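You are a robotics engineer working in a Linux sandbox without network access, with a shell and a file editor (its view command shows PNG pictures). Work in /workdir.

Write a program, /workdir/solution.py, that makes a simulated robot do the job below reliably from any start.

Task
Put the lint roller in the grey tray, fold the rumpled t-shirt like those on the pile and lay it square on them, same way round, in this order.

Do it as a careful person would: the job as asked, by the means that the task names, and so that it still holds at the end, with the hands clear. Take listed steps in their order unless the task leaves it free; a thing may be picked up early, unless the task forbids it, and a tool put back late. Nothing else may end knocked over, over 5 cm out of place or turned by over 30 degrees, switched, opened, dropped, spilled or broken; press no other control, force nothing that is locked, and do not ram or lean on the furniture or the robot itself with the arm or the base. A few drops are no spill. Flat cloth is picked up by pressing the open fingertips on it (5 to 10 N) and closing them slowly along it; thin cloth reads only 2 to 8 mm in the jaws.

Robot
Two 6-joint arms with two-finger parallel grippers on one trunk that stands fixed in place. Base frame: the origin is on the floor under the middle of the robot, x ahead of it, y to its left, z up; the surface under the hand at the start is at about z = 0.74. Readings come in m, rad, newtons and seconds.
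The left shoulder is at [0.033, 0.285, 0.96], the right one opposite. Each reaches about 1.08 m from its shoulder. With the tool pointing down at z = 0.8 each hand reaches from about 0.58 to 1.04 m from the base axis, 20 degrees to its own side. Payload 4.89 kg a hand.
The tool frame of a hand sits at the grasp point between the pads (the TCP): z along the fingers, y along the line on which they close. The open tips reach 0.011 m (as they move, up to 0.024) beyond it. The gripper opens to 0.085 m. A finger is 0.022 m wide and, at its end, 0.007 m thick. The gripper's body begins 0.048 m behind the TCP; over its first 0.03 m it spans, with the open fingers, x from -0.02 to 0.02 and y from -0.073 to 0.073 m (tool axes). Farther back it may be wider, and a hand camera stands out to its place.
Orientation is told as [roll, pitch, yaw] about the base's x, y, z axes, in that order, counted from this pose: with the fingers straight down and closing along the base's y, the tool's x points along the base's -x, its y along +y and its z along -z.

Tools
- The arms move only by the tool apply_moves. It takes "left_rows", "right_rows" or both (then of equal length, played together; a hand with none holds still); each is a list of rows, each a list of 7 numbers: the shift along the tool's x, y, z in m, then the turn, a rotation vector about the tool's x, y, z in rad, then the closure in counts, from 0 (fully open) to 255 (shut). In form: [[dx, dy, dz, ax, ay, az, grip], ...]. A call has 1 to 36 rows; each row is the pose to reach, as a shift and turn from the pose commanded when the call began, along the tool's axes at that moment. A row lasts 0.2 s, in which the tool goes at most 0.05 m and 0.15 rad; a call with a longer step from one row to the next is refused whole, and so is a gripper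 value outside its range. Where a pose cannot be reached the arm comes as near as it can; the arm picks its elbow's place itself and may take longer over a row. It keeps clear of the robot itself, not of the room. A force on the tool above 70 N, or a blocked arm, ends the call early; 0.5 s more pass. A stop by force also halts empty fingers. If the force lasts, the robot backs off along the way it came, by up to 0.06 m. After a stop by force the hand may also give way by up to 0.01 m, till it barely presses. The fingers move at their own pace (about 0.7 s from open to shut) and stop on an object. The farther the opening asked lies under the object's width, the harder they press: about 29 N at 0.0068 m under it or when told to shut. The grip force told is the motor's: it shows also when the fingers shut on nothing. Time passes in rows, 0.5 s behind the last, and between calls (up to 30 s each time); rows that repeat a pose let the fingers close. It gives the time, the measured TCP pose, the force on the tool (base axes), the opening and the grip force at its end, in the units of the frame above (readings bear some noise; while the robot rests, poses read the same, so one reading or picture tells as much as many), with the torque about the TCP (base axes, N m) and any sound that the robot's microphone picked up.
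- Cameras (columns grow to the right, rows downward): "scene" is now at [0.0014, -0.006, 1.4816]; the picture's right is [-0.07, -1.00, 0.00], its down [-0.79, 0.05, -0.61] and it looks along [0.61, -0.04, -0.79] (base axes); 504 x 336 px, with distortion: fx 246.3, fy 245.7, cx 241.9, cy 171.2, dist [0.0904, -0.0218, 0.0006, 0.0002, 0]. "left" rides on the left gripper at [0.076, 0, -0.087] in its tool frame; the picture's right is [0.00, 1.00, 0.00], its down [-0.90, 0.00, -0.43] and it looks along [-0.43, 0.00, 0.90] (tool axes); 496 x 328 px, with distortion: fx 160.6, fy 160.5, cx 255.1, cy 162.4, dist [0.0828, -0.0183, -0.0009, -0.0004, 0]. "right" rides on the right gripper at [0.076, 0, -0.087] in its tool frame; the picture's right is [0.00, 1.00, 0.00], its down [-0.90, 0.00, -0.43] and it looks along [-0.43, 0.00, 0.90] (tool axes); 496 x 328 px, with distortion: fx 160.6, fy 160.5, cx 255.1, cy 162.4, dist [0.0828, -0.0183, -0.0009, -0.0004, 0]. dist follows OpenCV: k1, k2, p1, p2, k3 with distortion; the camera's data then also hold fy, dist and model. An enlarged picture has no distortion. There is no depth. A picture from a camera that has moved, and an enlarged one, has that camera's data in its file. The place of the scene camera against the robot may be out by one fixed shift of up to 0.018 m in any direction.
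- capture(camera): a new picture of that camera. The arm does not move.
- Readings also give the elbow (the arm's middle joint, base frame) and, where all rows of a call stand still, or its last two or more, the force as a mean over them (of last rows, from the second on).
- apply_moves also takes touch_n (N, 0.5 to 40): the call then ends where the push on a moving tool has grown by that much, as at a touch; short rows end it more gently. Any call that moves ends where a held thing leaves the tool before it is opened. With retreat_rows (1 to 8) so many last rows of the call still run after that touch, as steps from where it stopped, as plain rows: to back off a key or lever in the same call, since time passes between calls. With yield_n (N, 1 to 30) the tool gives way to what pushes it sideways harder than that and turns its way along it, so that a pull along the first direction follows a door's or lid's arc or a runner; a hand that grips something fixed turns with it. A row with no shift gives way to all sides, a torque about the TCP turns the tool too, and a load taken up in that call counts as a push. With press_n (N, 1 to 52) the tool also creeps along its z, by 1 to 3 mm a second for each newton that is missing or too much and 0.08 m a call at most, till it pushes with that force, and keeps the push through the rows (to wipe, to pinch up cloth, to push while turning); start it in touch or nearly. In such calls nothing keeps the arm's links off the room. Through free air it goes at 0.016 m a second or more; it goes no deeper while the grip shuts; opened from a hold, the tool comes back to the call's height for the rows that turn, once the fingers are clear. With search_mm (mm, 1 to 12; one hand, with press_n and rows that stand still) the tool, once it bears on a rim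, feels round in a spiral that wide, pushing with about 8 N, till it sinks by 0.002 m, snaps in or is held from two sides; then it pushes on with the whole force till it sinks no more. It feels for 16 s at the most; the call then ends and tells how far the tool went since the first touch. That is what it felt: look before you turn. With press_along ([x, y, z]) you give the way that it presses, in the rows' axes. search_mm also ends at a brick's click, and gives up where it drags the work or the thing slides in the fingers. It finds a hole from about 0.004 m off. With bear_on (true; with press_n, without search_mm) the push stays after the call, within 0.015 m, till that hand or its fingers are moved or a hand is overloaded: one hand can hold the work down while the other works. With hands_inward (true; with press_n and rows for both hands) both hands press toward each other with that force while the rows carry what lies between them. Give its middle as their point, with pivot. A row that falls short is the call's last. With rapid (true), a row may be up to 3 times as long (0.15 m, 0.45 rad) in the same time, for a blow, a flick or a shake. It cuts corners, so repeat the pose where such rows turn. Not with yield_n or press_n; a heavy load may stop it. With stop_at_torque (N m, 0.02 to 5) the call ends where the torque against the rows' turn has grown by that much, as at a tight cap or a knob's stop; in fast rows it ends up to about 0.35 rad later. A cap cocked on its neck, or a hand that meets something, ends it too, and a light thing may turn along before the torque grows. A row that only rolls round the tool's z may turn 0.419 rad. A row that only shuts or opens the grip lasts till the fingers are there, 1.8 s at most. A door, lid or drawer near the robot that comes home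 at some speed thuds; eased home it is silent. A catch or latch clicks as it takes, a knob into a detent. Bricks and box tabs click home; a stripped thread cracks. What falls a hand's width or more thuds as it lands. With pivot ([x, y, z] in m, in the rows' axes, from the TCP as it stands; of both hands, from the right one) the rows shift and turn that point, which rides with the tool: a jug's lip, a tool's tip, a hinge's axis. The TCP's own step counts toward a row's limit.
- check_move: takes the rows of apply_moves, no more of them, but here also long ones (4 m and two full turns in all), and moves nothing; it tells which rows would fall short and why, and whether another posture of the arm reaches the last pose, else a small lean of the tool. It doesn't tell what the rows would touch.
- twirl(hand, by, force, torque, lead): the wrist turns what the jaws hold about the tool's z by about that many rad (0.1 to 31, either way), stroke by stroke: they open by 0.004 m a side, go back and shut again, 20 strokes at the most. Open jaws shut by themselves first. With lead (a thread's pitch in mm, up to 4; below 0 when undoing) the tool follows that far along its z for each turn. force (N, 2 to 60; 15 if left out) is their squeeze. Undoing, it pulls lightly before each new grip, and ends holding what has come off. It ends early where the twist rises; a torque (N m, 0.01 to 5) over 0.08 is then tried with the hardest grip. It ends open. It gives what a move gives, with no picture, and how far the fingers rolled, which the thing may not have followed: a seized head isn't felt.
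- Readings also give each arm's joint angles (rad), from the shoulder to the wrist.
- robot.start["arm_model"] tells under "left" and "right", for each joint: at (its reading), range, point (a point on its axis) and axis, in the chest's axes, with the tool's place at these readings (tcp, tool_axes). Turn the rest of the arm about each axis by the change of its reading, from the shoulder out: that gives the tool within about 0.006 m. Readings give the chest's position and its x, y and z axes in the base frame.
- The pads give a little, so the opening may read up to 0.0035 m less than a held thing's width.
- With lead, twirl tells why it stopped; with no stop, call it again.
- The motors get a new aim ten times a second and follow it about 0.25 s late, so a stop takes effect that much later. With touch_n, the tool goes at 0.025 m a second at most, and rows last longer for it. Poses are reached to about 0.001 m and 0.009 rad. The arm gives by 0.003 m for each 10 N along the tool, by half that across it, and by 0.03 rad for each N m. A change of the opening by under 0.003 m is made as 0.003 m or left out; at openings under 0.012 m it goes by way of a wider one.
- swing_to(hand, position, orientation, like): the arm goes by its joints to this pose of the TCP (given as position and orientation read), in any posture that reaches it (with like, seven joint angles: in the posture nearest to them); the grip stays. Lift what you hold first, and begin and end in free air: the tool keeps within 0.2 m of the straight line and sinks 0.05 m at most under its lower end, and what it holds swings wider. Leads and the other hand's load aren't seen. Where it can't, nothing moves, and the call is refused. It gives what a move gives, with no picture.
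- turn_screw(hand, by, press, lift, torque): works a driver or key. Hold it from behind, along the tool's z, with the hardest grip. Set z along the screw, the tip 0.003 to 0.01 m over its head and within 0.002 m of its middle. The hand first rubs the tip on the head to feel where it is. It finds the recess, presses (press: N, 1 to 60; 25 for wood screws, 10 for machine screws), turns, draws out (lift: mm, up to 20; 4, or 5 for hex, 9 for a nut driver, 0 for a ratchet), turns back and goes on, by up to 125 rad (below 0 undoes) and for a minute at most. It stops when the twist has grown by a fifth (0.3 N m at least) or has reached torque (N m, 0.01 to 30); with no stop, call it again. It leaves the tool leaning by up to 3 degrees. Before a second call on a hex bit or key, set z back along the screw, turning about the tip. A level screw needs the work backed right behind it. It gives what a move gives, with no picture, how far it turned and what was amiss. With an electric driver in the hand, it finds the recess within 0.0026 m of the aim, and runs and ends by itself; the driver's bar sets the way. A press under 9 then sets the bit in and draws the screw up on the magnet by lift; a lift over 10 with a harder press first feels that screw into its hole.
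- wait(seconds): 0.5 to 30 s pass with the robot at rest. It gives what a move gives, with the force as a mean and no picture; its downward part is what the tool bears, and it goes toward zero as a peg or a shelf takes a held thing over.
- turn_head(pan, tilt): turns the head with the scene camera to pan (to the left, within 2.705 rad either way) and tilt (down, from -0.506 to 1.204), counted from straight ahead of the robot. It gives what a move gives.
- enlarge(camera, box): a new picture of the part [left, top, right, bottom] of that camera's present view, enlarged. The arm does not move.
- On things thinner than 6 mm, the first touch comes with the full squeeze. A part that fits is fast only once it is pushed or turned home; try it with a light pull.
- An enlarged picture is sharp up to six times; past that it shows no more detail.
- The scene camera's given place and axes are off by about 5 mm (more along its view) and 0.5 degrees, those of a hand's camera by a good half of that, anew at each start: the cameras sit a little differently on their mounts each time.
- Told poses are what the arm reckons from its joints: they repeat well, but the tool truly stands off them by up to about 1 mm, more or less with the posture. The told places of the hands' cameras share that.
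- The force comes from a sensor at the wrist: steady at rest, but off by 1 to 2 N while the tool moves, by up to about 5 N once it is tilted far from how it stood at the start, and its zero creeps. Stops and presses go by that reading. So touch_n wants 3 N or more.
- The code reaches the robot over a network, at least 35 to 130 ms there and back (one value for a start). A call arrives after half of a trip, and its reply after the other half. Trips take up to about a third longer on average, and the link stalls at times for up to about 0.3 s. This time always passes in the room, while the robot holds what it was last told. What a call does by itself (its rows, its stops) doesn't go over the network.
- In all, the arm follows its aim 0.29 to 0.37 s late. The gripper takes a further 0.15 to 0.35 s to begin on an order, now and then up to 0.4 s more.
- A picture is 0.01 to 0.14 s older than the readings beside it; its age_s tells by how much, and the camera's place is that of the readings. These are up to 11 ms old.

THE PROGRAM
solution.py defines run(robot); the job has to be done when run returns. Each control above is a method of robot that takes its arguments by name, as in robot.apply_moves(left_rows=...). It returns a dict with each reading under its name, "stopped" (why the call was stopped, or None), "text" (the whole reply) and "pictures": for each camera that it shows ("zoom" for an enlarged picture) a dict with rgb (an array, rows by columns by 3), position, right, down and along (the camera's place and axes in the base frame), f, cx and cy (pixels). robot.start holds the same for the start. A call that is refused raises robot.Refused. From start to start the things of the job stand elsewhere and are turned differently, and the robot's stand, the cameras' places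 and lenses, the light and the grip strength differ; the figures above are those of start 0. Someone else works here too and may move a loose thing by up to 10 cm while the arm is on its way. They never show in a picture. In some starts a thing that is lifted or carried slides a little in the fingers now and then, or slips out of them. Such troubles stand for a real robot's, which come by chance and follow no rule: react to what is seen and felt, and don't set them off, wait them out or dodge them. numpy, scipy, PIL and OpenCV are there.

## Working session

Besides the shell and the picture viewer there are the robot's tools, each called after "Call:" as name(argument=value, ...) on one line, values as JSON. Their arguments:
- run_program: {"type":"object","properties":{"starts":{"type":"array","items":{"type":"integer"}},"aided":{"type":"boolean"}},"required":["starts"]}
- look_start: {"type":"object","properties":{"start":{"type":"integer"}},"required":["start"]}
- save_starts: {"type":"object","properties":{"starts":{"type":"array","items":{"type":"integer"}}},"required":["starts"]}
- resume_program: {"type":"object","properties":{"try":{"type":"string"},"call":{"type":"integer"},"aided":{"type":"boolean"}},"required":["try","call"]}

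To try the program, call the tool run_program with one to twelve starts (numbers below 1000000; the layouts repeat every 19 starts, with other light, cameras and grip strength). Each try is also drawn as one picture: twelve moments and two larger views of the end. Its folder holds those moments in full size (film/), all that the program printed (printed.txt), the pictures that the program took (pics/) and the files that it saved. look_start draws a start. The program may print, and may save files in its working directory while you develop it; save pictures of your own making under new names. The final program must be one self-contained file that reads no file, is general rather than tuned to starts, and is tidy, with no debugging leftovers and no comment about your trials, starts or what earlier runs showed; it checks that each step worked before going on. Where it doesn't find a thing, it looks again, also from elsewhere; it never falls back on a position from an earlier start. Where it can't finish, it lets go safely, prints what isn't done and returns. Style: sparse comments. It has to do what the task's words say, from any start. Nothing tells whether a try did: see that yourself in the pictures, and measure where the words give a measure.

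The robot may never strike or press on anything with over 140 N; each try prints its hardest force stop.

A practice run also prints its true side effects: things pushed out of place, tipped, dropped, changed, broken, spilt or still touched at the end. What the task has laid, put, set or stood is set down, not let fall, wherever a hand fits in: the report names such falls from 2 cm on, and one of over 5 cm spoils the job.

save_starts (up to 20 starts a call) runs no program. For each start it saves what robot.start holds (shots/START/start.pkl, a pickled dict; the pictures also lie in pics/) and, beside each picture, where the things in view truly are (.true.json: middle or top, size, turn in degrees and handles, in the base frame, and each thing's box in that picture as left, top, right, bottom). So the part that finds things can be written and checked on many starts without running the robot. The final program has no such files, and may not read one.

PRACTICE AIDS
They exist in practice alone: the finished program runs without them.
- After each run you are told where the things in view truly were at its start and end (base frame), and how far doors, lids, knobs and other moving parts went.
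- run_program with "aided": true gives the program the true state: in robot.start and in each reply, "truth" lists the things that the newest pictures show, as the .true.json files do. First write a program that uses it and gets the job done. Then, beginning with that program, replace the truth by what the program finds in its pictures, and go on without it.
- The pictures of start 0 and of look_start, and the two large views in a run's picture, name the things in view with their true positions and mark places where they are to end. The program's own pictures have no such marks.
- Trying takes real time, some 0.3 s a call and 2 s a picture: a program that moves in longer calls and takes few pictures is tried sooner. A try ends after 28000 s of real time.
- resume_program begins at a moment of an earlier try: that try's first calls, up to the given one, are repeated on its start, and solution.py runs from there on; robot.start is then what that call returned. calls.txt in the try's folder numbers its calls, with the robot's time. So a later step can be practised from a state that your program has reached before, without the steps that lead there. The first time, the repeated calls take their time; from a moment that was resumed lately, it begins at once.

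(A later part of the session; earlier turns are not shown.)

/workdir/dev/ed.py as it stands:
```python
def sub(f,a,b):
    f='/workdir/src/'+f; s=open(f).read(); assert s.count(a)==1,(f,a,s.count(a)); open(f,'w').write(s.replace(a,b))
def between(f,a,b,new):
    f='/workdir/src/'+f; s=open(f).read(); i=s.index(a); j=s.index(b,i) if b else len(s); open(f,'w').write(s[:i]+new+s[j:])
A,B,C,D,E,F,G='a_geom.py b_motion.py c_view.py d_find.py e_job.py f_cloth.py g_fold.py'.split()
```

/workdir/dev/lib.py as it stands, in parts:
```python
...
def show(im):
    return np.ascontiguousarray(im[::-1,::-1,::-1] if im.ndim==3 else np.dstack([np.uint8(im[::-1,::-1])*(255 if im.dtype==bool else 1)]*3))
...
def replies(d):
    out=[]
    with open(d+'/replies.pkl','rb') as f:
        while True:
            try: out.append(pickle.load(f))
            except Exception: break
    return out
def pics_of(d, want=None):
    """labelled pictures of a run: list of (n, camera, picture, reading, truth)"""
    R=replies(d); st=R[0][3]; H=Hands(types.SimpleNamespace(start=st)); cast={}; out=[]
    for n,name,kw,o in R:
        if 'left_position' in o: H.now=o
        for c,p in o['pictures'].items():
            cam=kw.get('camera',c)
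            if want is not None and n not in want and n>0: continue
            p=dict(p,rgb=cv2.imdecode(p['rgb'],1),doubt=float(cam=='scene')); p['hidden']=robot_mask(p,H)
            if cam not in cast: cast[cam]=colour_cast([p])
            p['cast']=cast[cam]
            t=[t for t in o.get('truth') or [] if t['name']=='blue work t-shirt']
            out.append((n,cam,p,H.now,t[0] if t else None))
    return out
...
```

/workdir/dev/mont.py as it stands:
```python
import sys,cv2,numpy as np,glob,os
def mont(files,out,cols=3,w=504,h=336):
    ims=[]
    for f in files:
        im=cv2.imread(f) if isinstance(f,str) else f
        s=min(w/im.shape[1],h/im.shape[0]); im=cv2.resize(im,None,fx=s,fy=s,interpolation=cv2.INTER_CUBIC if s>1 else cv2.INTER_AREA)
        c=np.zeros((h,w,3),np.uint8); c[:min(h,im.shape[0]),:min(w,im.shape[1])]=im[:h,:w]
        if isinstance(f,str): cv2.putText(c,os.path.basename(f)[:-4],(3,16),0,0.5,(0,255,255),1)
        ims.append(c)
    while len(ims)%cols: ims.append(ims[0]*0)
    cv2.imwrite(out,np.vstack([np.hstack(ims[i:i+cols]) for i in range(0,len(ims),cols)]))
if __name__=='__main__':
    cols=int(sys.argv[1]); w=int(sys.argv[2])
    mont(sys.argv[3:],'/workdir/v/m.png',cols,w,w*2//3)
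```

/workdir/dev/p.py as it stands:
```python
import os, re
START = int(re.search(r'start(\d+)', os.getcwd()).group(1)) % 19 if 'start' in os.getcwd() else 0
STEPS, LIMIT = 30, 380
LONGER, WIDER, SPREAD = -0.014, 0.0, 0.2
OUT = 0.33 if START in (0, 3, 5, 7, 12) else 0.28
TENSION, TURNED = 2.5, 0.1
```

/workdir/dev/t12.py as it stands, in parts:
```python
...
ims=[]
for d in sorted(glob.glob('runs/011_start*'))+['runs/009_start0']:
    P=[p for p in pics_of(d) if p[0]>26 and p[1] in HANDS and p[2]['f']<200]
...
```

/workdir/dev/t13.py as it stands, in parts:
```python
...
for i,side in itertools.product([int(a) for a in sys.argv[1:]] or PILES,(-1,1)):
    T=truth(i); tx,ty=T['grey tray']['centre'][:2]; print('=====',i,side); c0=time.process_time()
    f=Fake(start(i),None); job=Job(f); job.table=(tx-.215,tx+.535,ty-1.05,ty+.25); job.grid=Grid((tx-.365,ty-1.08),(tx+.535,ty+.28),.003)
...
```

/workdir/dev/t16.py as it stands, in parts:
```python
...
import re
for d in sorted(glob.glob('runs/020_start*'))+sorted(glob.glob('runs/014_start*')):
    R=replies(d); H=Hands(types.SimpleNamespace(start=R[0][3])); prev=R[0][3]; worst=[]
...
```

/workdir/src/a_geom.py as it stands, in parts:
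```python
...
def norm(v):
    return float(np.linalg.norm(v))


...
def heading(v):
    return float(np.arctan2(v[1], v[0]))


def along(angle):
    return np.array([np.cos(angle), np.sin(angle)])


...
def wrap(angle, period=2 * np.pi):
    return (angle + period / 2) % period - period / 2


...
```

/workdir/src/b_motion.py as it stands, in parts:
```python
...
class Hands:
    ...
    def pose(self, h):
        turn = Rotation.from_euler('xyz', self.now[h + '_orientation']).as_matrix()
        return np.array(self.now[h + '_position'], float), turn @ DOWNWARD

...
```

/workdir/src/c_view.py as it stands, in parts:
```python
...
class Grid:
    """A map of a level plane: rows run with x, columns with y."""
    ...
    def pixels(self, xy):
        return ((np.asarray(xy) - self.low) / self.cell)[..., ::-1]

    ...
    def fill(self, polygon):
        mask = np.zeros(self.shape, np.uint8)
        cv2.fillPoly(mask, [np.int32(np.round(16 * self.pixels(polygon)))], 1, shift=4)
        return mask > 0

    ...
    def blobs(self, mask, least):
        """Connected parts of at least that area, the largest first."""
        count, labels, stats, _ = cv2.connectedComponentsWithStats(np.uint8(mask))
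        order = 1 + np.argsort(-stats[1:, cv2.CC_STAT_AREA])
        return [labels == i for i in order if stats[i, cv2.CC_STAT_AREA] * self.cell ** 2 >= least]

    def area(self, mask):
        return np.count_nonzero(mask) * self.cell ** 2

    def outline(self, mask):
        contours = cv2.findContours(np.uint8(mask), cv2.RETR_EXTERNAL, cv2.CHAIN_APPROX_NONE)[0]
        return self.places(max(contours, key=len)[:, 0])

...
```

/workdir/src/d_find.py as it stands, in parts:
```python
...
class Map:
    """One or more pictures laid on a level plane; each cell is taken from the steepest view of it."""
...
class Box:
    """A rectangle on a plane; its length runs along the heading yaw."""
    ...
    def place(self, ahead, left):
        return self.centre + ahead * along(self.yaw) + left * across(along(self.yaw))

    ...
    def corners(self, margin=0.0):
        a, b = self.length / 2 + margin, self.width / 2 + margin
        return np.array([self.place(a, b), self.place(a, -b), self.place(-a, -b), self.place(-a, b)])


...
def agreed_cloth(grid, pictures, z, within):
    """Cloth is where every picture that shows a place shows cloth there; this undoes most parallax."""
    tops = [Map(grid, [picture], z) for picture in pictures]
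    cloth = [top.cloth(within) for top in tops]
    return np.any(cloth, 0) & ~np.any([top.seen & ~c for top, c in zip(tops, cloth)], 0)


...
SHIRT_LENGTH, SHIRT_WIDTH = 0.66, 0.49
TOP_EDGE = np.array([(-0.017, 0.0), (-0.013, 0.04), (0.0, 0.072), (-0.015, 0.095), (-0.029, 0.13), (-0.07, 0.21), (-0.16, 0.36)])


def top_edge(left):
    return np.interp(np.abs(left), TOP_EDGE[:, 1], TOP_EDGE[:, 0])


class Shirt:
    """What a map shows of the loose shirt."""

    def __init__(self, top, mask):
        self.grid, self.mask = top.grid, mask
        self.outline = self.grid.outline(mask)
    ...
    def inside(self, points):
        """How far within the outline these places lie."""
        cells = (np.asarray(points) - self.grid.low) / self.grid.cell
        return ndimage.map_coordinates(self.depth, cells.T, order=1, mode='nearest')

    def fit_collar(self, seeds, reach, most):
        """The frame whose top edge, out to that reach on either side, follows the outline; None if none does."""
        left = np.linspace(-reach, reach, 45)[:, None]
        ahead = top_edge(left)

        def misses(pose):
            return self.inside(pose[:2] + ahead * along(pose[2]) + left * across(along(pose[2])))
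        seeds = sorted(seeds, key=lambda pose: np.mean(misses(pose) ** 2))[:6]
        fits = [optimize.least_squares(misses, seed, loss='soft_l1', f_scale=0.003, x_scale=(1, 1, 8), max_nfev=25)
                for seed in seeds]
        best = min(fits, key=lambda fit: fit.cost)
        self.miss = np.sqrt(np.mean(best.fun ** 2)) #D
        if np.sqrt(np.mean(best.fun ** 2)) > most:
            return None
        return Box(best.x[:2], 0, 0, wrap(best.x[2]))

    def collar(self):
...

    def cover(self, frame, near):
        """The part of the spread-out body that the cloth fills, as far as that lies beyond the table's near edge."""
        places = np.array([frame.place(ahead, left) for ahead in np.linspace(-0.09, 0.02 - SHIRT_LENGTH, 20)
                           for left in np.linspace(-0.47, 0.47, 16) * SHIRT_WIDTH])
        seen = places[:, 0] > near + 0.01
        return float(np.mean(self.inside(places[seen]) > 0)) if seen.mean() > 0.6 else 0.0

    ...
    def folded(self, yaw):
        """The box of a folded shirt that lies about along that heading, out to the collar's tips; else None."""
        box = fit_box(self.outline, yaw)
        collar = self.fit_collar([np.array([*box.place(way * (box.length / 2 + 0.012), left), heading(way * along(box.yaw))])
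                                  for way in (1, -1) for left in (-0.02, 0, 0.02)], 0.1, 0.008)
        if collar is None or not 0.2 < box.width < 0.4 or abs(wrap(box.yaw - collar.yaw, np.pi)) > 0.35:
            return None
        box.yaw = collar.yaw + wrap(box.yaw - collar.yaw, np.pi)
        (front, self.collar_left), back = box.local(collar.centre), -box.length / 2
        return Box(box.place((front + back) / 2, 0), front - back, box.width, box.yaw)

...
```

```bash
cd /workdir && cat > dev/t18.py <<'EOF'
import re,glob,numpy as np
for d in sorted(glob.glob('runs/020_start*')):
    L=open(d+'/log.txt').read().split('\n')
    tray=[l for l in L if l.startswith('# tray [')]; pile=[l for l in L if l.startswith('# pile')]
    f=lambda s:[float(x) for x in re.findall(r'-?\d+\.?\d*',s)]
    pend=None; tr=pl=None
    for i,l in enumerate(L):
        if l.startswith('# tray [['): v=f(l); tr=v[1]-v[3]/2
        if l.startswith('# pile'): v=f(l); pl=v[1]+v[3]/2+abs(np.sin(np.radians(v[4])))*0.175
        if l.startswith('# turn'): pend=f(l)[0]
        if l.startswith('# TROUBLE'): pend=None
        if l.startswith('# hold') and 'left' in l and 'right' in l:
            m=re.findall(r'[LR]\[([^\]]*)\]',L[i-1]); 
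            if len(m)==2: hands=[f(x) for x in m]
        if l.startswith('# truth [') and pend and L[i+1].startswith('# state'):
            v=f(l); c=np.array(v[:12]).reshape(4,3); neck=v[12:15]; side=np.sign(neck[1]-c[0,1]); hem=sorted(c[:2].tolist())
            sh,hm=(hands[0],hands[1]) if side>0 else (hands[1],hands[0])
            print(d[-3:],pend,'side',side,'room %.3f %.3f'%(pl,tr),'hands x %.2f %.2f y sh %.3f hem %.3f'%(sh[0],hm[0],sh[1],hm[1]),'neck %.3f'%neck[1],'hem near/far %.3f %.3f'%(hem[0][1],hem[1][1]),'| neck-mid %.3f nearhem-mid %.3f'%(side*(neck[1]-(sh[1]+hm[1])/2),side*(hem[0][1]-(sh[1]+hm[1])/2)),'nearhem x %.2f'%hem[0][0]); pend=None
EOF
python3 dev/t18.py
```

```text
191 0.2 side 1.0 room -0.545 0.251 hands x 1.02 1.06 y sh 0.148 hem -0.450 neck 0.198 hem near/far -0.445 -0.455 | neck-mid 0.349 nearhem-mid -0.294 nearhem x 0.65
191 0.27 side 1.0 room -0.545 0.251 hands x 1.01 1.00 y sh 0.105 hem -0.447 neck 0.185 hem near/far -0.487 -0.462 | neck-mid 0.356 nearhem-mid -0.316 nearhem x 0.56
192 0.28 side -1.0 room -0.063 0.797 hands x 0.92 0.85 y sh 0.091 hem 0.626 neck 0.003 hem near/far 0.588 0.658 | neck-mid 0.355 nearhem-mid -0.229 nearhem x 0.53
193 0.2 side -1.0 room -0.329 0.419 hands x 0.93 0.97 y sh -0.221 hem 0.363 neck -0.267 hem near/far 0.388 0.355 | neck-mid 0.338 nearhem-mid -0.317 nearhem x 0.63
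193 0.33 side -1.0 room -0.329 0.419 hands x 0.99 0.91 y sh -0.153 hem 0.379 neck -0.241 hem near/far 0.366 0.397 | neck-mid 0.354 nearhem-mid -0.253 nearhem x 0.50
195 0.2 side 1.0 room -0.497 0.302 hands x 0.97 1.02 y sh 0.204 hem -0.405 neck 0.253 hem near/far -0.408 -0.408 | neck-mid 0.354 nearhem-mid -0.307 nearhem x 0.60
195 0.33 side 1.0 room -0.497 0.302 hands x 1.02 0.95 y sh 0.136 hem -0.411 neck 0.210 hem near/far -0.421 -0.420 | neck-mid 0.347 nearhem-mid -0.283 nearhem x 0.52
197 0.2 side 1.0 room -0.322 0.440 hands x 0.93 0.97 y sh 0.308 hem -0.282 neck 0.360 hem near/far -0.308 -0.265 | neck-mid 0.347 nearhem-mid -0.321 nearhem x 0.60
197 0.33 side 1.0 room -0.322 0.440 hands x 1.00 0.92 y sh 0.270 hem -0.274 neck 0.353 hem near/far -0.298 -0.284 | neck-mid 0.355 nearhem-mid -0.296 nearhem x 0.56
199 0.28 side -1.0 room -0.012 0.845 hands x 0.90 0.82 y sh 0.131 hem 0.689 neck 0.049 hem near/far 0.662 0.701 | neck-mid 0.361 nearhem-mid -0.252 nearhem x 0.49
199 0.28 side -1.0 room -0.012 0.845 hands x 0.90 0.82 y sh 0.130 hem 0.689 neck 0.042 hem near/far 0.647 0.693 | neck-mid 0.367 nearhem-mid -0.238 nearhem x 0.53
202 0.2 side 1.0 room -0.455 0.341 hands x 0.94 0.98 y sh 0.236 hem -0.370 neck 0.299 hem near/far -0.340 -0.359 | neck-mid 0.366 nearhem-mid -0.273 nearhem x 0.53
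202 0.2 side 1.0 room -0.455 0.341 hands x 0.94 0.98 y sh 0.215 hem -0.348 neck 0.269 hem near/far -0.155 -0.334 | neck-mid 0.336 nearhem-mid -0.089 nearhem x 0.67
205 0.2 side 1.0 room -0.226 0.544 hands x 1.00 1.04 y sh 0.413 hem -0.194 neck 0.472 hem near/far -0.177 -0.186 | neck-mid 0.362 nearhem-mid -0.286 nearhem x 0.61
205 0.28 side 1.0 room -0.226 0.544 hands x 1.02 0.99 y sh 0.359 hem -0.183 neck 0.441 hem near/far -0.222 -0.203 | neck-mid 0.353 nearhem-mid -0.310 nearhem x 0.56
207 0.2 side 1.0 room -0.402 0.336 hands x 0.94 0.97 y sh 0.202 hem -0.334 neck 0.254 hem near/far -0.389 -0.376 | neck-mid 0.320 nearhem-mid -0.323 nearhem x 0.58
207 0.28 side 1.0 room -0.402 0.336 hands x 0.95 0.92 y sh 0.185 hem -0.365 neck 0.266 hem near/far -0.378 -0.391 | neck-mid 0.356 nearhem-mid -0.288 nearhem x 0.46
```

```bash
cd /workdir && grep -l check_move runs/*/calls.txt | head; grep -l check_move dev/*.py; for f in $(grep -l check_move runs/*/calls.txt | head -2); do d=$(dirname $f); head -c 1500 $d/printed.txt; grep -h -m6 -i 'meet\|reach' $d/log.txt | cut -c1-400; done; cat dev/fake.py | head -60; sed -n 70,120p dev/t13.py
```

```text
runs/012_start10/calls.txt
runs/012_start12/calls.txt
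runs/012_start14/calls.txt
runs/012_start3/calls.txt
runs/012_start4/calls.txt
runs/012_start7/calls.txt
runs/013_start6/calls.txt
dev/e8.py
dev/e9.py
"""Kinematic dry run: catches crashes and reach trouble; pictures are redrawn from a flat top view of a saved run."""
exec(open('/workdir/dev/lib.py').read())
class Refused(Exception): pass
class Fake:
    Refused=Refused
    def __init__(s, st, scene):
        s.start=st; s.H=Hands(types.SimpleNamespace(start=st)); s.clock=0; s.scene=scene
        s.p=dict(s.H.p); s.R=dict(s.H.R); s.o={h:OPEN for h in HANDS}; s.calls=0
    def reply(s,**k):
        o={'clock':s.clock,'stopped':None,'text':'','pictures':{}}
        for h in HANDS:
            o[h+'_position']=list(s.p[h]); o[h+'_orientation']=list(Rotation.from_matrix(s.R[h]@DOWNWARD.T).as_euler('xyz')); o[h+'_force']=[0,-SIDE[h]*max(0,60*(norm(s.p['left']-s.p['right'])-getattr(s,'taut',0.5))),0]; o[h+'_finger_force']=8; o[h+'_opening']=max(s.o[h],0.004)
        o.update(k); return o
    def apply_moves(s,rapid=False,touch_n=None,**kw):
        s.calls+=1; k={}
        for h in HANDS:
            rows=kw.get(h+'_rows')
            if rows is None: continue
            assert 1<=len(rows)<=36
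            p0,R0=s.p[h],s.R[h]; lp,lR=p0,R0
            for r in rows:
                p=p0+R0@r[:3]; R=R0@rotation(r[3:6]); m=3 if rapid else 1
                if norm(p-lp)>0.05*m+1e-6 or norm(rotvec(lR.T@R))>0.15*m+1e-6: raise Refused('long step')
                if s.H.arm[h].solve(p,R) is None: print('   UNREACHABLE row',h,np.round(p,3))
                lp,lR=p,R
                if touch_n==4 and p[2]<(0.764 if h=='left' else 0.802): k={'stopped':'as was asked'}; break
            s.p[h],s.R[h],s.o[h]=lp,lR,OPEN*(1-r[6]/255); n=len(rows)
        s.clock+=0.5+0.2*n
        return s.reply(**k)
    def cam(s,c):
        pic=dict(s.start['pictures'][c])
        if c!='scene':
            p,R=s.p[c],s.R[c]; pic.update(position=p+R@[0.076,0,-0.087],right=R@[0,1,0],down=R@unit([-.9,0,-.43]),along=R@unit([-.43,0,.9]))
        return pic
    def draw(s,pic,shape):
        v,u=np.indices(shape); d=((u-pic['cx'])/pic['f'])[...,None]*pic['right']+((v-pic['cy'])/pic['f'])[...,None]*pic['down']+np.array(pic['along'])
        t=(0.75-pic['position'][2])/np.minimum(d[...,2],-1e-3); xy=np.array(pic['position'][:2])+t[...,None]*d[...,:2]
        grid,rgb=s.scene(s)
        return dict(pic,dist=None,fy=pic['f'],rgb=cv2.remap(rgb,np.float32(grid.pixels(xy)),None,cv2.INTER_LINEAR,borderValue=(90,90,90)))
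    def capture(s,camera):
        pic=s.cam(camera); return s.reply(pictures={camera:s.draw(pic,pic['rgb'].shape[:2])})
    def enlarge(s,camera,box):
        pic=s.cam(camera); k=500/max(box[2]-box[0],box[3]-box[1]); pic.update(f=pic['f']*k,cx=(pic['cx']-box[0])*k,cy=(pic['cy']-box[1])*k)
        return s.reply(pictures={'zoom':s.draw(pic,(int(k*(box[3]-box[1])),int(k*(box[2]-box[0]))))})
    def turn_head(s,**k): return s.reply()
    def wait(s,seconds): s.clock+=seconds; return s.reply()
        step('turn'); L=f.line; yaw=L.yaw+side*2.4; hem=L.place(0.03,-side*0.39); fr=Box(hem,0,0,yaw); fr=Box(fr.place(.66,-side*.245),0,0,yaw)
        two=bool(os.environ.get('TWO'))
        s=shirt(job,poly(fr,'open'),two); s.outline=s.outline[L.local(s.outline)[:,0]<0.04]
        print('   first: line',np.round(L.centre,2),'sleeve',np.round(fr.place(-.16,side*.36),2),'near',round(job.table[0],2))
        job.turn_over(s,fr); lookpose()
        if two:
            step('turn2'); fr=laid(.2); job.turn_over(shirt(job,poly(fr,'open'),False),fr); lookpose()
        step('halve'); fr=laid(f.out); s=shirt(job,poly(fr,'open')); col=s.collar()
        print('   open: out',f.out,'collar',np.round(fr.centre,2),'room',np.round(job.room(),2),'cover',s.cover(col,job.table[0]))
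        job.halve(s,col); lookpose()
        step('pile'); take,lay,way=f.plan; fr=Box(lay.place(way*.345,0),0,0,wrap(lay.yaw+(way<0)*np.pi)); s=shirt(job,poly(fr,'half')); job.fold_onto_pile(s,*job.halved(s,s.collar()))
        step('redo')
        if os.environ.get('REDO'): job.clear_pile(None)
        step('home'); job.pile_back(); job.stand_clear(); step('end'); print('   pile',np.round(job.pile.centre-job.home.centre,3))
    except Exception: traceback.print_exc(limit=-3,file=sys.stdout)
    print('clock',round(f.clock),f.calls,times,'cpu',round(time.process_time()-c0,1))
```

```bash
cd /workdir && cat > dev/t19.py <<'EOF'
exec(open('/workdir/dev/lib.py').read())
import collections
c=collections.Counter(); k=0
for d in sorted(glob.glob('runs/01[23]_start*')):
    for n,name,kw,o in replies(d):
        if name=='check_move':
            c[d]+=1
            if k<1 or (k<4 and 'meet' in o['text']): print(list(o.keys()), repr(o['text'][:500])); k+=1
print(c)
EOF
python3 dev/t19.py; head -40 dev/e9.py
```

```text
['stopped', 'text', 'every row is in reach', 'truth', 'pictures'] 'every row is in reach'
['stopped', 'text', 'right hand would fall short', 'truth', 'pictures'] "right hand would fall short: row 1 (row 1: the arm would meet the robot's body; short by 0.021 m and 0.0 rad; no clear posture reaches the last pose from here; it does with the tool turned by [0.017, -0.262, 0.0] rad about the base axes)"
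['stopped', 'text', 'right hand would fall short', 'truth', 'pictures'] "right hand would fall short: row 1 (row 1: the arm would meet the robot's body; short by 0.048 m and 0.0 rad; another posture of the arm reaches the last pose)"
['stopped', 'text', 'left hand would fall short', 'right hand would fall short', 'truth', 'pictures'] "left hand would fall short: row 1 (row 1: the arm would meet the other arm; short by 0.047 m and 0.0 rad; another posture of the arm reaches the last pose)\nright hand would fall short: row 1 (row 1: the arm would meet the robot's body; short by 0.051 m and 0.0 rad; no clear posture reaches the last pose from here; it does with the tool turned by [-0.262, -0.017, 0.0] rad about the base axes)"
Counter({'runs/013_start6': 50})
def run(robot):
    H=Hands(robot); job=Job(robot); job.hands=H
    H.go(Leg({h:Goal((0.5,0.2*SIDE[h],1.0),tool(INWARD[h])) for h in HANDS},FAST))
    for lean in (0.0,0.8):
      for x in (0.25,0.29,0.33,0.37,0.41):
        for y in (0.0,-0.1,-0.2,-0.3,-0.4):
            g=job.abreast(Box((x,y),0,0.225,0.08),0,0.08,lean=lean).goals
            rows={h+'_rows':[[*map(float,H.R[h].T@(g[h].p-H.p[h])),*map(float,rotvec(H.R[h].T@g[h].R)),0.]] for h in HANDS}
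            o=robot.check_move(**rows)
            note(lean,x,y,H.clearance({h:(g[h].p,g[h].R) for h in HANDS}),o['text'][:260].replace('\n',' '))
```

```bash
cd /workdir && cat > dev/t20.py <<'EOF'
"""gather top views with truth"""
exec(open('/workdir/dev/lib.py').read())
import re
out=[]
for d in sorted(glob.glob('runs/020_start*'))+sorted(glob.glob('runs/014_start*'))+sorted(glob.glob('runs/011_start*')):
    R=replies(d); want=set()
    for a,b in zip(R,R[1:]):
        if a[1]==b[1]=='capture' and a[2]['camera']=='left' and b[2]['camera']=='right' and a[0]>26: want|={a[0],b[0]}
    tr={}; piles={}; last=None; lp=None; lt=None
    for n,name,kw,o in R:
        for t in o.get('truth') or []:
            if t['name']=='blue work t-shirt': last=t
            if t['name'].startswith('folded') and t['centre'][2]>.76: lp=t
            if t['name']=='grey tray' and lt is None: lt=t
        tr[n]=last; piles[n]=lp
    del R
    if lt is None: continue
    P=[p for p in pics_of(d,want) if p[0]>0]
    for a,b in zip(P[::2],P[1::2]):
        pics=[a[2],b[2]]; c=(pics[0]['position']+pics[1]['position'])[:2]/2
        g=Grid(c-(0.42,0.52),c+(0.5,0.52),0.003); near=lt['centre'][0]-.215; ty=lt['centre'][1]
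        free=g.fill([(near+.002,ty-1.05),(near+.75,ty-1.05),(near+.75,ty+.25),(near+.002,ty+.25)])
        pl=piles[b[0]]
        if pl: free&=~g.fill(Box(pl['centre'][:2],.35,.275,np.radians(pl['yaw']+90)).corners(.016))
        top=Map(g,pics,0.746); parts=g.blobs(agreed_cloth(g,pics,.746,free),.004)
        if not parts: continue
        out.append(dict(name=d[5:8]+'_'+d.split('start')[1]+'/'+str(b[0]),low=g.low,shape=g.shape,rgb=top.rgb,tint=np.float16(top.tint),seen=top.seen,mask=ndimage.binary_fill_holes(parts[0]),near=near,truth=tr[b[0]]))
pickle.dump(out,open('dev/tops.pkl','wb')); print(len(out))
EOF
time python3 dev/t20.py
```

```text
Traceback (most recent call last):
  File "/workdir/dev/t20.py", line 21, in <module>
    g=Grid(c-(0.42,0.52),c+(0.5,0.52),0.003); near=lt['centre'][0]-.215; ty=lt['centre'][1]
                                                   ~~^^^^^^^^^^
KeyError: 'centre'

real	0m0.956s
user	0m0.891s
sys	0m0.126s
```

```bash
cd /workdir && sed -i "s/if t\['name'\]=='grey tray' and lt is None/if t['name']=='grey tray' and 'centre' in t and lt is None/" dev/t20.py && time python3 dev/t20.py && cat > dev/t21.py <<'EOF'
exec(open('/workdir/dev/lib.py').read())
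D=pickle.load(open('dev/tops.pkl','rb'))
def mk(e):
    g=Grid(e['low'],e['low']+0.003*(np.array(e['shape'])-1.2),0.003); assert g.shape==e['shape']
    return Shirt(types.SimpleNamespace(grid=g,rgb=e['rgb'],tint=np.float32(e['tint']),seen=e['seen']),e['mask'])
def draw(e,S,F,text):
    g=S.grid; im=show(e['rgb']); px=lambda q: tuple(np.int32(np.array(g.shape[::-1])-1-g.pixels(q)))
    if F:
        for u in np.linspace(-.36,.36,49): cv2.circle(im,px(F.place(top_edge(u),u)),1,(0,0,255),-1)
        cv2.polylines(im,[np.array([px(F.place(v,u)) for v,u in ((-.28,.245),(-.66,.245),(-.66,-.245),(-.28,-.245))])],False,(0,0,255))
    if e['truth']: cv2.circle(im,px(np.array(e['truth']['neck'][:2])),4,(0,255,0),1)
    cv2.putText(im,e['name'],(2,14),0,.55,(0,255,255),1); cv2.putText(im,text,(2,32),0,.55,(255,255,255),1); return im
if __name__=='__main__':
    ims=[]
    for e in D:
        S=mk(e); F=S.fit_collar.__func__; F=S.collar(); m=S.miss
        if F is None and S.grid.area(S.mask)>0.1:
            _f=S.fit_collar; S.fit_collar=lambda s,r,most:_f(s,r,1); F=S.collar()
            ims.append(draw(e,S,F,'%.1f c%.2f a%.2f'%(1e3*m,S.cover(F,e['near']),S.grid.area(S.mask))))
        else: print(e['name'],'%.1f'%(1e3*m),F and '%.2f'%S.cover(F,e['near']),'%.2f'%S.grid.area(S.mask),end=' | ')
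    mont(ims,'v/m.png',5,349,308)
EOF
python3 dev/t21.py
```

```text
146
020_190/34 16.0 None 0.04 | 020_190/86 8.7 None 0.04 | 020_190/184 1.6 0.54 0.20 | 020_191/43 12.5 None 0.04 | 020_191/120 1.2 0.65 0.23 | 020_191/141 1.3 0.91 0.29 | 020_191/163 2.0 1.00 0.30 | 020_191/178 3.8 0.45 0.14 | 020_192/40 14.2 None 0.04 | 020_192/81 1.1 0.54 0.20 | 020_192/102 4.1 0.86 0.28 | 020_192/135 8.3 None 0.06 | 020_192/187 5.5 None 0.04 | 020_193/33 13.1 None 0.04 | 020_193/71 7.8 None 0.04 | 020_193/110 1.4 0.56 0.20 | 020_193/131 3.0 0.81 0.27 | 020_193/154 3.2 0.92 0.30 | 020_193/166 1.6 0.50 0.17 | 020_195/34 15.3 None 0.04 | 020_195/81 1.9 0.69 0.24 | 020_195/101 2.3 0.89 0.30 | 020_195/123 2.9 0.93 0.31 | 020_195/139 1.5 0.49 0.17 | 020_196/33 14.6 None 0.04 | 020_196/153 6.0 None 0.05 | 020_196/176 9.3 None 0.04 | 020_197/33 14.8 None 0.04 | 020_197/76 1.5 0.53 0.19 | 020_197/95 2.0 0.85 0.28 | 020_197/116 1.7 0.93 0.31 | 020_197/130 2.0 0.48 0.17 | 020_199/40 14.7 None 0.04 | 020_199/123 1.2 0.62 0.23 | 020_199/187 1.7 0.63 0.22 | 020_199/208 3.9 0.82 0.27 | 020_202/34 11.8 None 0.04 | 020_202/76 1.1 0.65 0.22 | 020_202/138 2.7 0.56 0.20 | 020_202/159 5.0 0.72 0.24 | 020_202/202 1.6 0.63 0.22 | 020_204/34 14.7 None 0.04 | 020_204/100 6.0 None 0.06 | 020_204/186 2.1 0.50 0.20 | 020_205/33 13.2 None 0.04 | 020_205/74 1.6 0.63 0.23 | 020_205/97 1.2 0.91 0.30 | 020_205/117 2.8 1.00 0.32 | 020_205/130 2.6 0.49 0.16 | 020_205/156 19.4 None 0.03 | 020_205/169 19.1 None 0.03 | 020_207/33 14.4 None 0.04 | 020_207/93 1.1 0.66 0.23 | 020_207/113 2.5 0.86 0.28 | 020_207/125 2.4 0.85 0.27 | 020_207/137 2.4 0.84 0.27 | 020_207/158 4.6 0.96 0.32 | 020_207/172 3.3 0.47 0.17 | 014_0/34 14.6 None 0.04 | 014_0/105 1.8 0.62 0.22 | 014_0/124 3.8 0.88 0.29 | 014_0/141 4.6 0.56 0.18 | 014_0/156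 1.8 0.43 0.11 | 014_1/34 12.9 None 0.04 | 014_1/48 8.5 None 0.05 | 014_1/71 5.8 None 0.05 | 014_12/46 13.6 None 0.04 | 014_14/46 14.6 None 0.04 | 014_14/107 1.3 0.81 0.26 | 014_14/125 1.2 0.69 0.18 | 014_14/139 2.1 0.00 0.10 | 014_15/33 13.7 None 0.04 | 014_17/33 14.8 None 0.04 | 014_17/87 3.1 0.73 0.25 | 014_17/131 2.6 0.62 0.22 | 014_2/33 14.2 None 0.04 | 014_2/88 3.6 0.72 0.24 | 014_2/106 3.0 0.78 0.26 | 014_2/123 3.3 0.77 0.26 | 014_2/139 2.8 0.61 0.17 | 014_2/155 2.2 0.00 0.11 | 014_2/171 1.9 0.00 0.11 | 014_2/186 4.1 0.00 0.11 | 014_3/33 12.1 None 0.04 | 014_3/66 6.0 None 0.06 | 014_3/107 1.6 0.63 0.23 | 014_3/128 2.8 0.88 0.29 | 014_3/145 5.0 0.65 0.18 | 014_3/159 1.9 0.50 0.12 | 014_5/43 15.7 None 0.04 | 014_5/82 1.1 0.62 0.22 | 014_5/103 2.1 0.84 0.28 | 014_5/121 2.6 0.71 0.19 | 014_5/135 1.4 0.00 0.11 | 014_6/33 13.6 None 0.04 | 014_6/73 1.9 0.62 0.22 | 014_6/86 4.9 0.19 0.07 | 014_6/126 4.7 0.51 0.19 | 014_6/141 8.1 None 0.07 | 014_7/33 14.8 None 0.04 | 014_7/56 8.0 None 0.04 | 014_7/90 3.0 0.61 0.23 | 014_7/109 4.0 0.87 0.29 | 014_7/130 4.1 0.91 0.31 | 014_7/147 4.9 0.63 0.19 | 014_7/160 5.7 None 0.07 | 014_9/33 14.4 None 0.04 | 014_9/93 2.2 0.78 0.26 | 014_9/112 2.9 0.57 0.18 | 014_9/127 2.8 0.50 0.11 | 014_9/139 2.7 0.44 0.10 | 014_9/147 2.6 0.43 0.10 | 014_9/155 2.7 0.44 0.10 | 014_9/165 2.6 0.45 0.10 | 011_0/30 14.1 None 0.04 | 011_1/33 5.9 None 0.04 | 011_1/39 12.9 None 0.04 | 011_12/30 13.8 None 0.04 | 011_15/30 14.3 None 0.04 | 011_15/72 1.4 0.61 0.22 | 011_15/91 1.5 0.89 0.28 | 011_17/30 13.8 None 0.04 | 011_2/30 14.1 None 0.04 | 011_5/30 15.6 None 0.04 | 011_6/30 14.6 None 0.04 | 011_6/74 1.8 0.62 0.22 | 011_6/92 2.2 0.79 0.25 | 011_8/30 12.0 None 0.04 | 011_8/76 1.7 0.62 0.22 | 011_8/95 3.7 0.88 0.29 | 011_9/33 15.4 None 0.04 | 011_9/76 1.4 0.63 0.23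 | 
real	0m14.528s
user	0m13.846s
sys	0m0.983s
```

View /workdir/v/m.png

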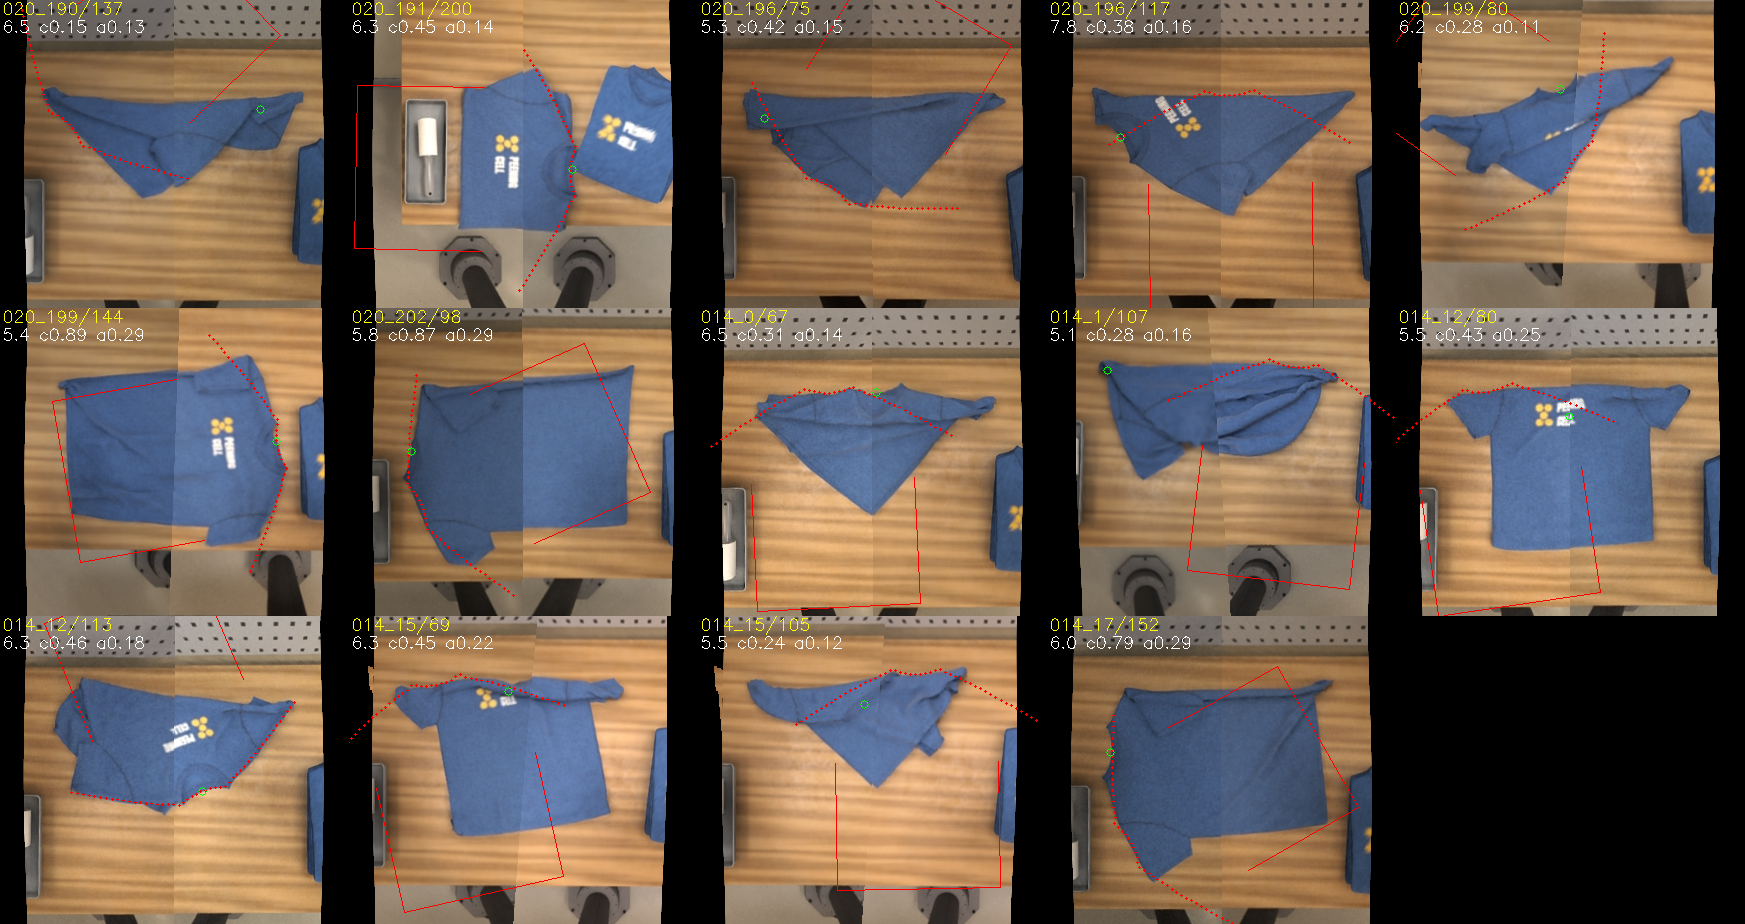

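```bash
cd /workdir && cat > /tmp/e.py <<'EOF'
exec(open('/workdir/dev/ed.py').read())
between(D,'    def fit_collar(','    def cover(','''    def fit(self, shape, yaws):
        """Lay a piece of the shirt's edge, given as (ahead, left), along the outline at about one of these headings.

        Returns the shirt's frame and how far the edge misses the outline."""
        def places(centre, yaw):
            ahead = np.stack([np.cos(yaw), np.sin(yaw)], -1)[..., None, :]
            return centre[..., None, :] + shape[:, :1] * ahead + shape[:, 1:] * ahead[..., ::-1] * (-1, 1)
        yaw = np.tile(yaws, (len(self.outline[::2]), 1))
        centre = self.outline[::2, None] - places(np.zeros(2), yaw)[..., len(shape) // 2, :]
        rough = np.mean(abs(self.inside(places(centre, yaw))), -1)
        seeds = np.argwhere(rough == ndimage.minimum_filter(rough, (7, 5)))
        fits = [optimize.least_squares(lambda pose: self.inside(places(pose[:2], pose[2])), [*centre[i, j], yaw[i, j]],
                                       loss='soft_l1', f_scale=0.003, x_scale=(1, 1, 8), max_nfev=25)
                for i, j in sorted(seeds, key=lambda seed: rough[tuple(seed)])[:6]]
        best = min(fits, key=lambda fit: fit.cost)
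        self.miss = np.sqrt(np.mean(best.fun ** 2)) #D
        return Box(best.x[:2], 0, 0, wrap(best.x[2])), np.sqrt(np.mean(best.fun ** 2))

    def collar(self):
        """The shirt's frame, if the outline shows the whole collar."""
        frame, miss = self.fit(top_part(-0.14, 0.14), np.arange(-np.pi, np.pi, 0.08))
        return frame if miss < 0.005 else None

    def near_shoulder(self):
        """The shirt's frame, if the outline shows the shoulder and sleeve on the robot's side."""
        shape = np.vstack([top_part(0.03, 0.34), np.linspace(TOP_EDGE[-1], CUFF_END, 9)[1:-2]])
        frame, miss = min((self.fit(shape * (1, side), side * np.arange(0.9, 2.8, 0.06)) for side in (1, -1)), key=lambda fit: fit[1])
        self.miss = miss #D
        return frame if miss < MOST else None

''')
sub(D,"ndimage.map_coordinates(self.depth, cells.T, order=1","ndimage.map_coordinates(self.depth, np.moveaxis(cells, -1, 0), order=1")
sub(D,'''TOP_EDGE[:, 0])

''','''TOP_EDGE[:, 0])


def top_part(start, end):
    left = np.linspace(start, end, 45)
    return np.stack([top_edge(left), left], 1)

''')
sub(D,"(-0.16, 0.36)])\n","(-0.16, 0.36)])\nCUFF_END = (-0.274, 0.283)\n")
sub(D,'''        collar = self.fit_collar([np.array([*box.place(way * (box.length / 2 + 0.012), left), heading(way * along(box.yaw))])
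                                  for way in (1, -1) for left in (-0.02, 0, 0.02)], 0.1, 0.008)
        if collar is None or not''','''        collar, miss = self.fit(top_part(-0.1, 0.1), box.yaw + np.array([-0.08, 0, 0.08, np.pi - 0.08, np.pi, np.pi + 0.08]))
        if miss > 0.008 or not''')
EOF
python3 /tmp/e.py; cat > dev/t22.py <<'EOF'
exec(open('/workdir/dev/t21.py').read().split("if __name__")[0])
MOST=1
ims=[]
for e in D:
    S=mk(e)
    if S.grid.area(S.mask)<0.1: continue
    t0=time.time(); F=S.collar(); m=S.miss; t1=time.time(); N=S.near_shoulder(); t2=time.time()
    c=S.cover(N,e['near']); tn=norm(N.centre-e['truth']['neck'][:2]) if e['truth'] else 0
    if F is None or (c>.4 and norm(N.centre-F.centre)>.03): ims.append(draw(e,S,N,'%.1f/%.1f c%.2f'%(1e3*m,1e3*S.miss,c)))
    else: print(e['name'],'%.1f/%.1f c%.2f d%.0f y%.0f'%(1e3*m,1e3*S.miss,c,1e3*norm(N.centre-F.centre),np.degrees(wrap(N.yaw-F.yaw))),end=' | ')
print(t1-t0,t2-t1)
mont(ims,'v/m.png',6,300,265)
EOF
python3 dev/t22.py
```

```text
020_190/184 1.6/2.1 c0.58 d14 y2 | 020_191/120 1.2/1.5 c0.65 d6 y2 | 020_192/81 1.1/2.3 c0.54 d6 y3 | 020_193/110 1.4/2.9 c0.55 d10 y2 | 020_193/131 3.0/2.5 c0.85 d10 y2 | 020_195/81 1.9/2.6 c0.67 d13 y-0 | 020_195/101 2.3/2.6 c0.92 d4 y-1 | 020_195/123 2.9/5.5 c0.94 d5 y-4 | 020_196/75 4.6/3.4 c0.36 d154 y-21 | 020_196/117 4.8/3.8 c0.39 d140 y-54 | 020_197/76 1.5/3.0 c0.54 d18 y2 | 020_197/95 2.0/2.1 c0.87 d15 y-1 | 020_199/123 1.2/4.0 c0.66 d21 y-1 | 020_199/187 1.8/4.7 c0.62 d13 y-3 | 020_202/76 1.1/2.2 c0.62 d2 y-1 | 020_202/138 2.7/2.3 c0.57 d2 y-3 | 020_202/202 1.6/2.7 c0.63 d10 y5 | 020_204/186 2.1/2.5 c0.53 d7 y-3 | 020_205/74 1.6/2.8 c0.64 d18 y3 | 020_205/97 1.2/3.2 c0.92 d9 y-0 | 020_207/93 1.1/3.2 c0.63 d2 y-2 | 020_207/113 2.5/2.7 c0.87 d7 y-1 | 014_0/105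 1.8/1.8 c0.61 d7 y1 | 014_0/124 3.8/2.3 c0.89 d10 y-1 | 014_0/141 4.7/7.3 c0.35 d305 y-64 | 014_0/156 1.8/4.9 c0.32 d187 y-74 | 014_14/107 1.4/2.5 c0.80 d7 y2 | 014_14/125 1.2/7.8 c0.34 d301 y-64 | 014_14/139 2.1/4.4 c0.28 d171 y-75 | 014_17/87 3.1/2.8 c0.74 d15 y-1 | 014_17/131 2.6/3.0 c0.61 d15 y-1 | 014_2/88 3.6/3.3 c0.72 d8 y1 | 014_2/106 3.0/3.2 c0.80 d12 y1 | 014_2/123 3.3/3.4 c0.78 d11 y-0 | 014_2/139 2.8/7.9 c0.33 d399 y-126 | 014_2/155 2.2/4.3 c0.30 d165 y-78 | 014_2/171 1.9/5.0 c0.29 d138 y-75 | 014_2/186 4.1/6.4 c0.30 d119 y-73 | 014_3/107 1.6/3.4 c0.63 d1 y-2 | 014_3/128 2.8/2.7 c0.88 d3 y-2 | 014_3/145 5.0/8.0 c0.35 d411 y120 | 014_3/159 1.9/3.6 c0.31 d135 y-65 | 014_5/82 1.1/2.8 c0.62 d14 y1 | 014_5/103 2.1/2.3 c0.87 d13 y2 | 014_5/121 2.6/6.8 c0.36 d302 y-65 | 014_5/135 1.4/4.3 c0.30 d135 y64 | 014_6/73 1.9/2.4 c0.59 d7 y1 | 014_7/90 3.0/2.6 c0.62 d9 y-4 | 014_7/109 4.0/2.6 c0.90 d13 y0 | 014_7/130 4.1/3.0 c0.92 d16 y-1 | 014_7/147 4.9/7.5 c0.35 d306 y61 | 014_9/93 2.2/3.0 c0.79 d6 y0 | 014_9/112 2.9/6.8 c0.33 d298 y-64 | 014_9/127 2.9/5.1 c0.32 d212 y-79 | 014_9/139 2.7/3.9 c0.29 d136 y-64 | 014_9/147 2.6/3.7 c0.30 d135 y-64 | 014_9/155 2.7/3.2 c0.28 d124 y-63 | 014_9/165 2.7/3.8 c0.28 d141 y-67 | 011_15/72 1.6/2.6 c0.59 d8 y3 | 011_6/74 1.9/2.2 c0.60 d4 y1 | 011_6/92 2.2/8.3 c0.79 d13 y-1 | 011_8/76 1.7/2.7 c0.63 d5 y2 | 011_9/76 1.4/2.6 c0.63 d14 y-1 | 0.16506648063659668 0.1879410743713379
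```

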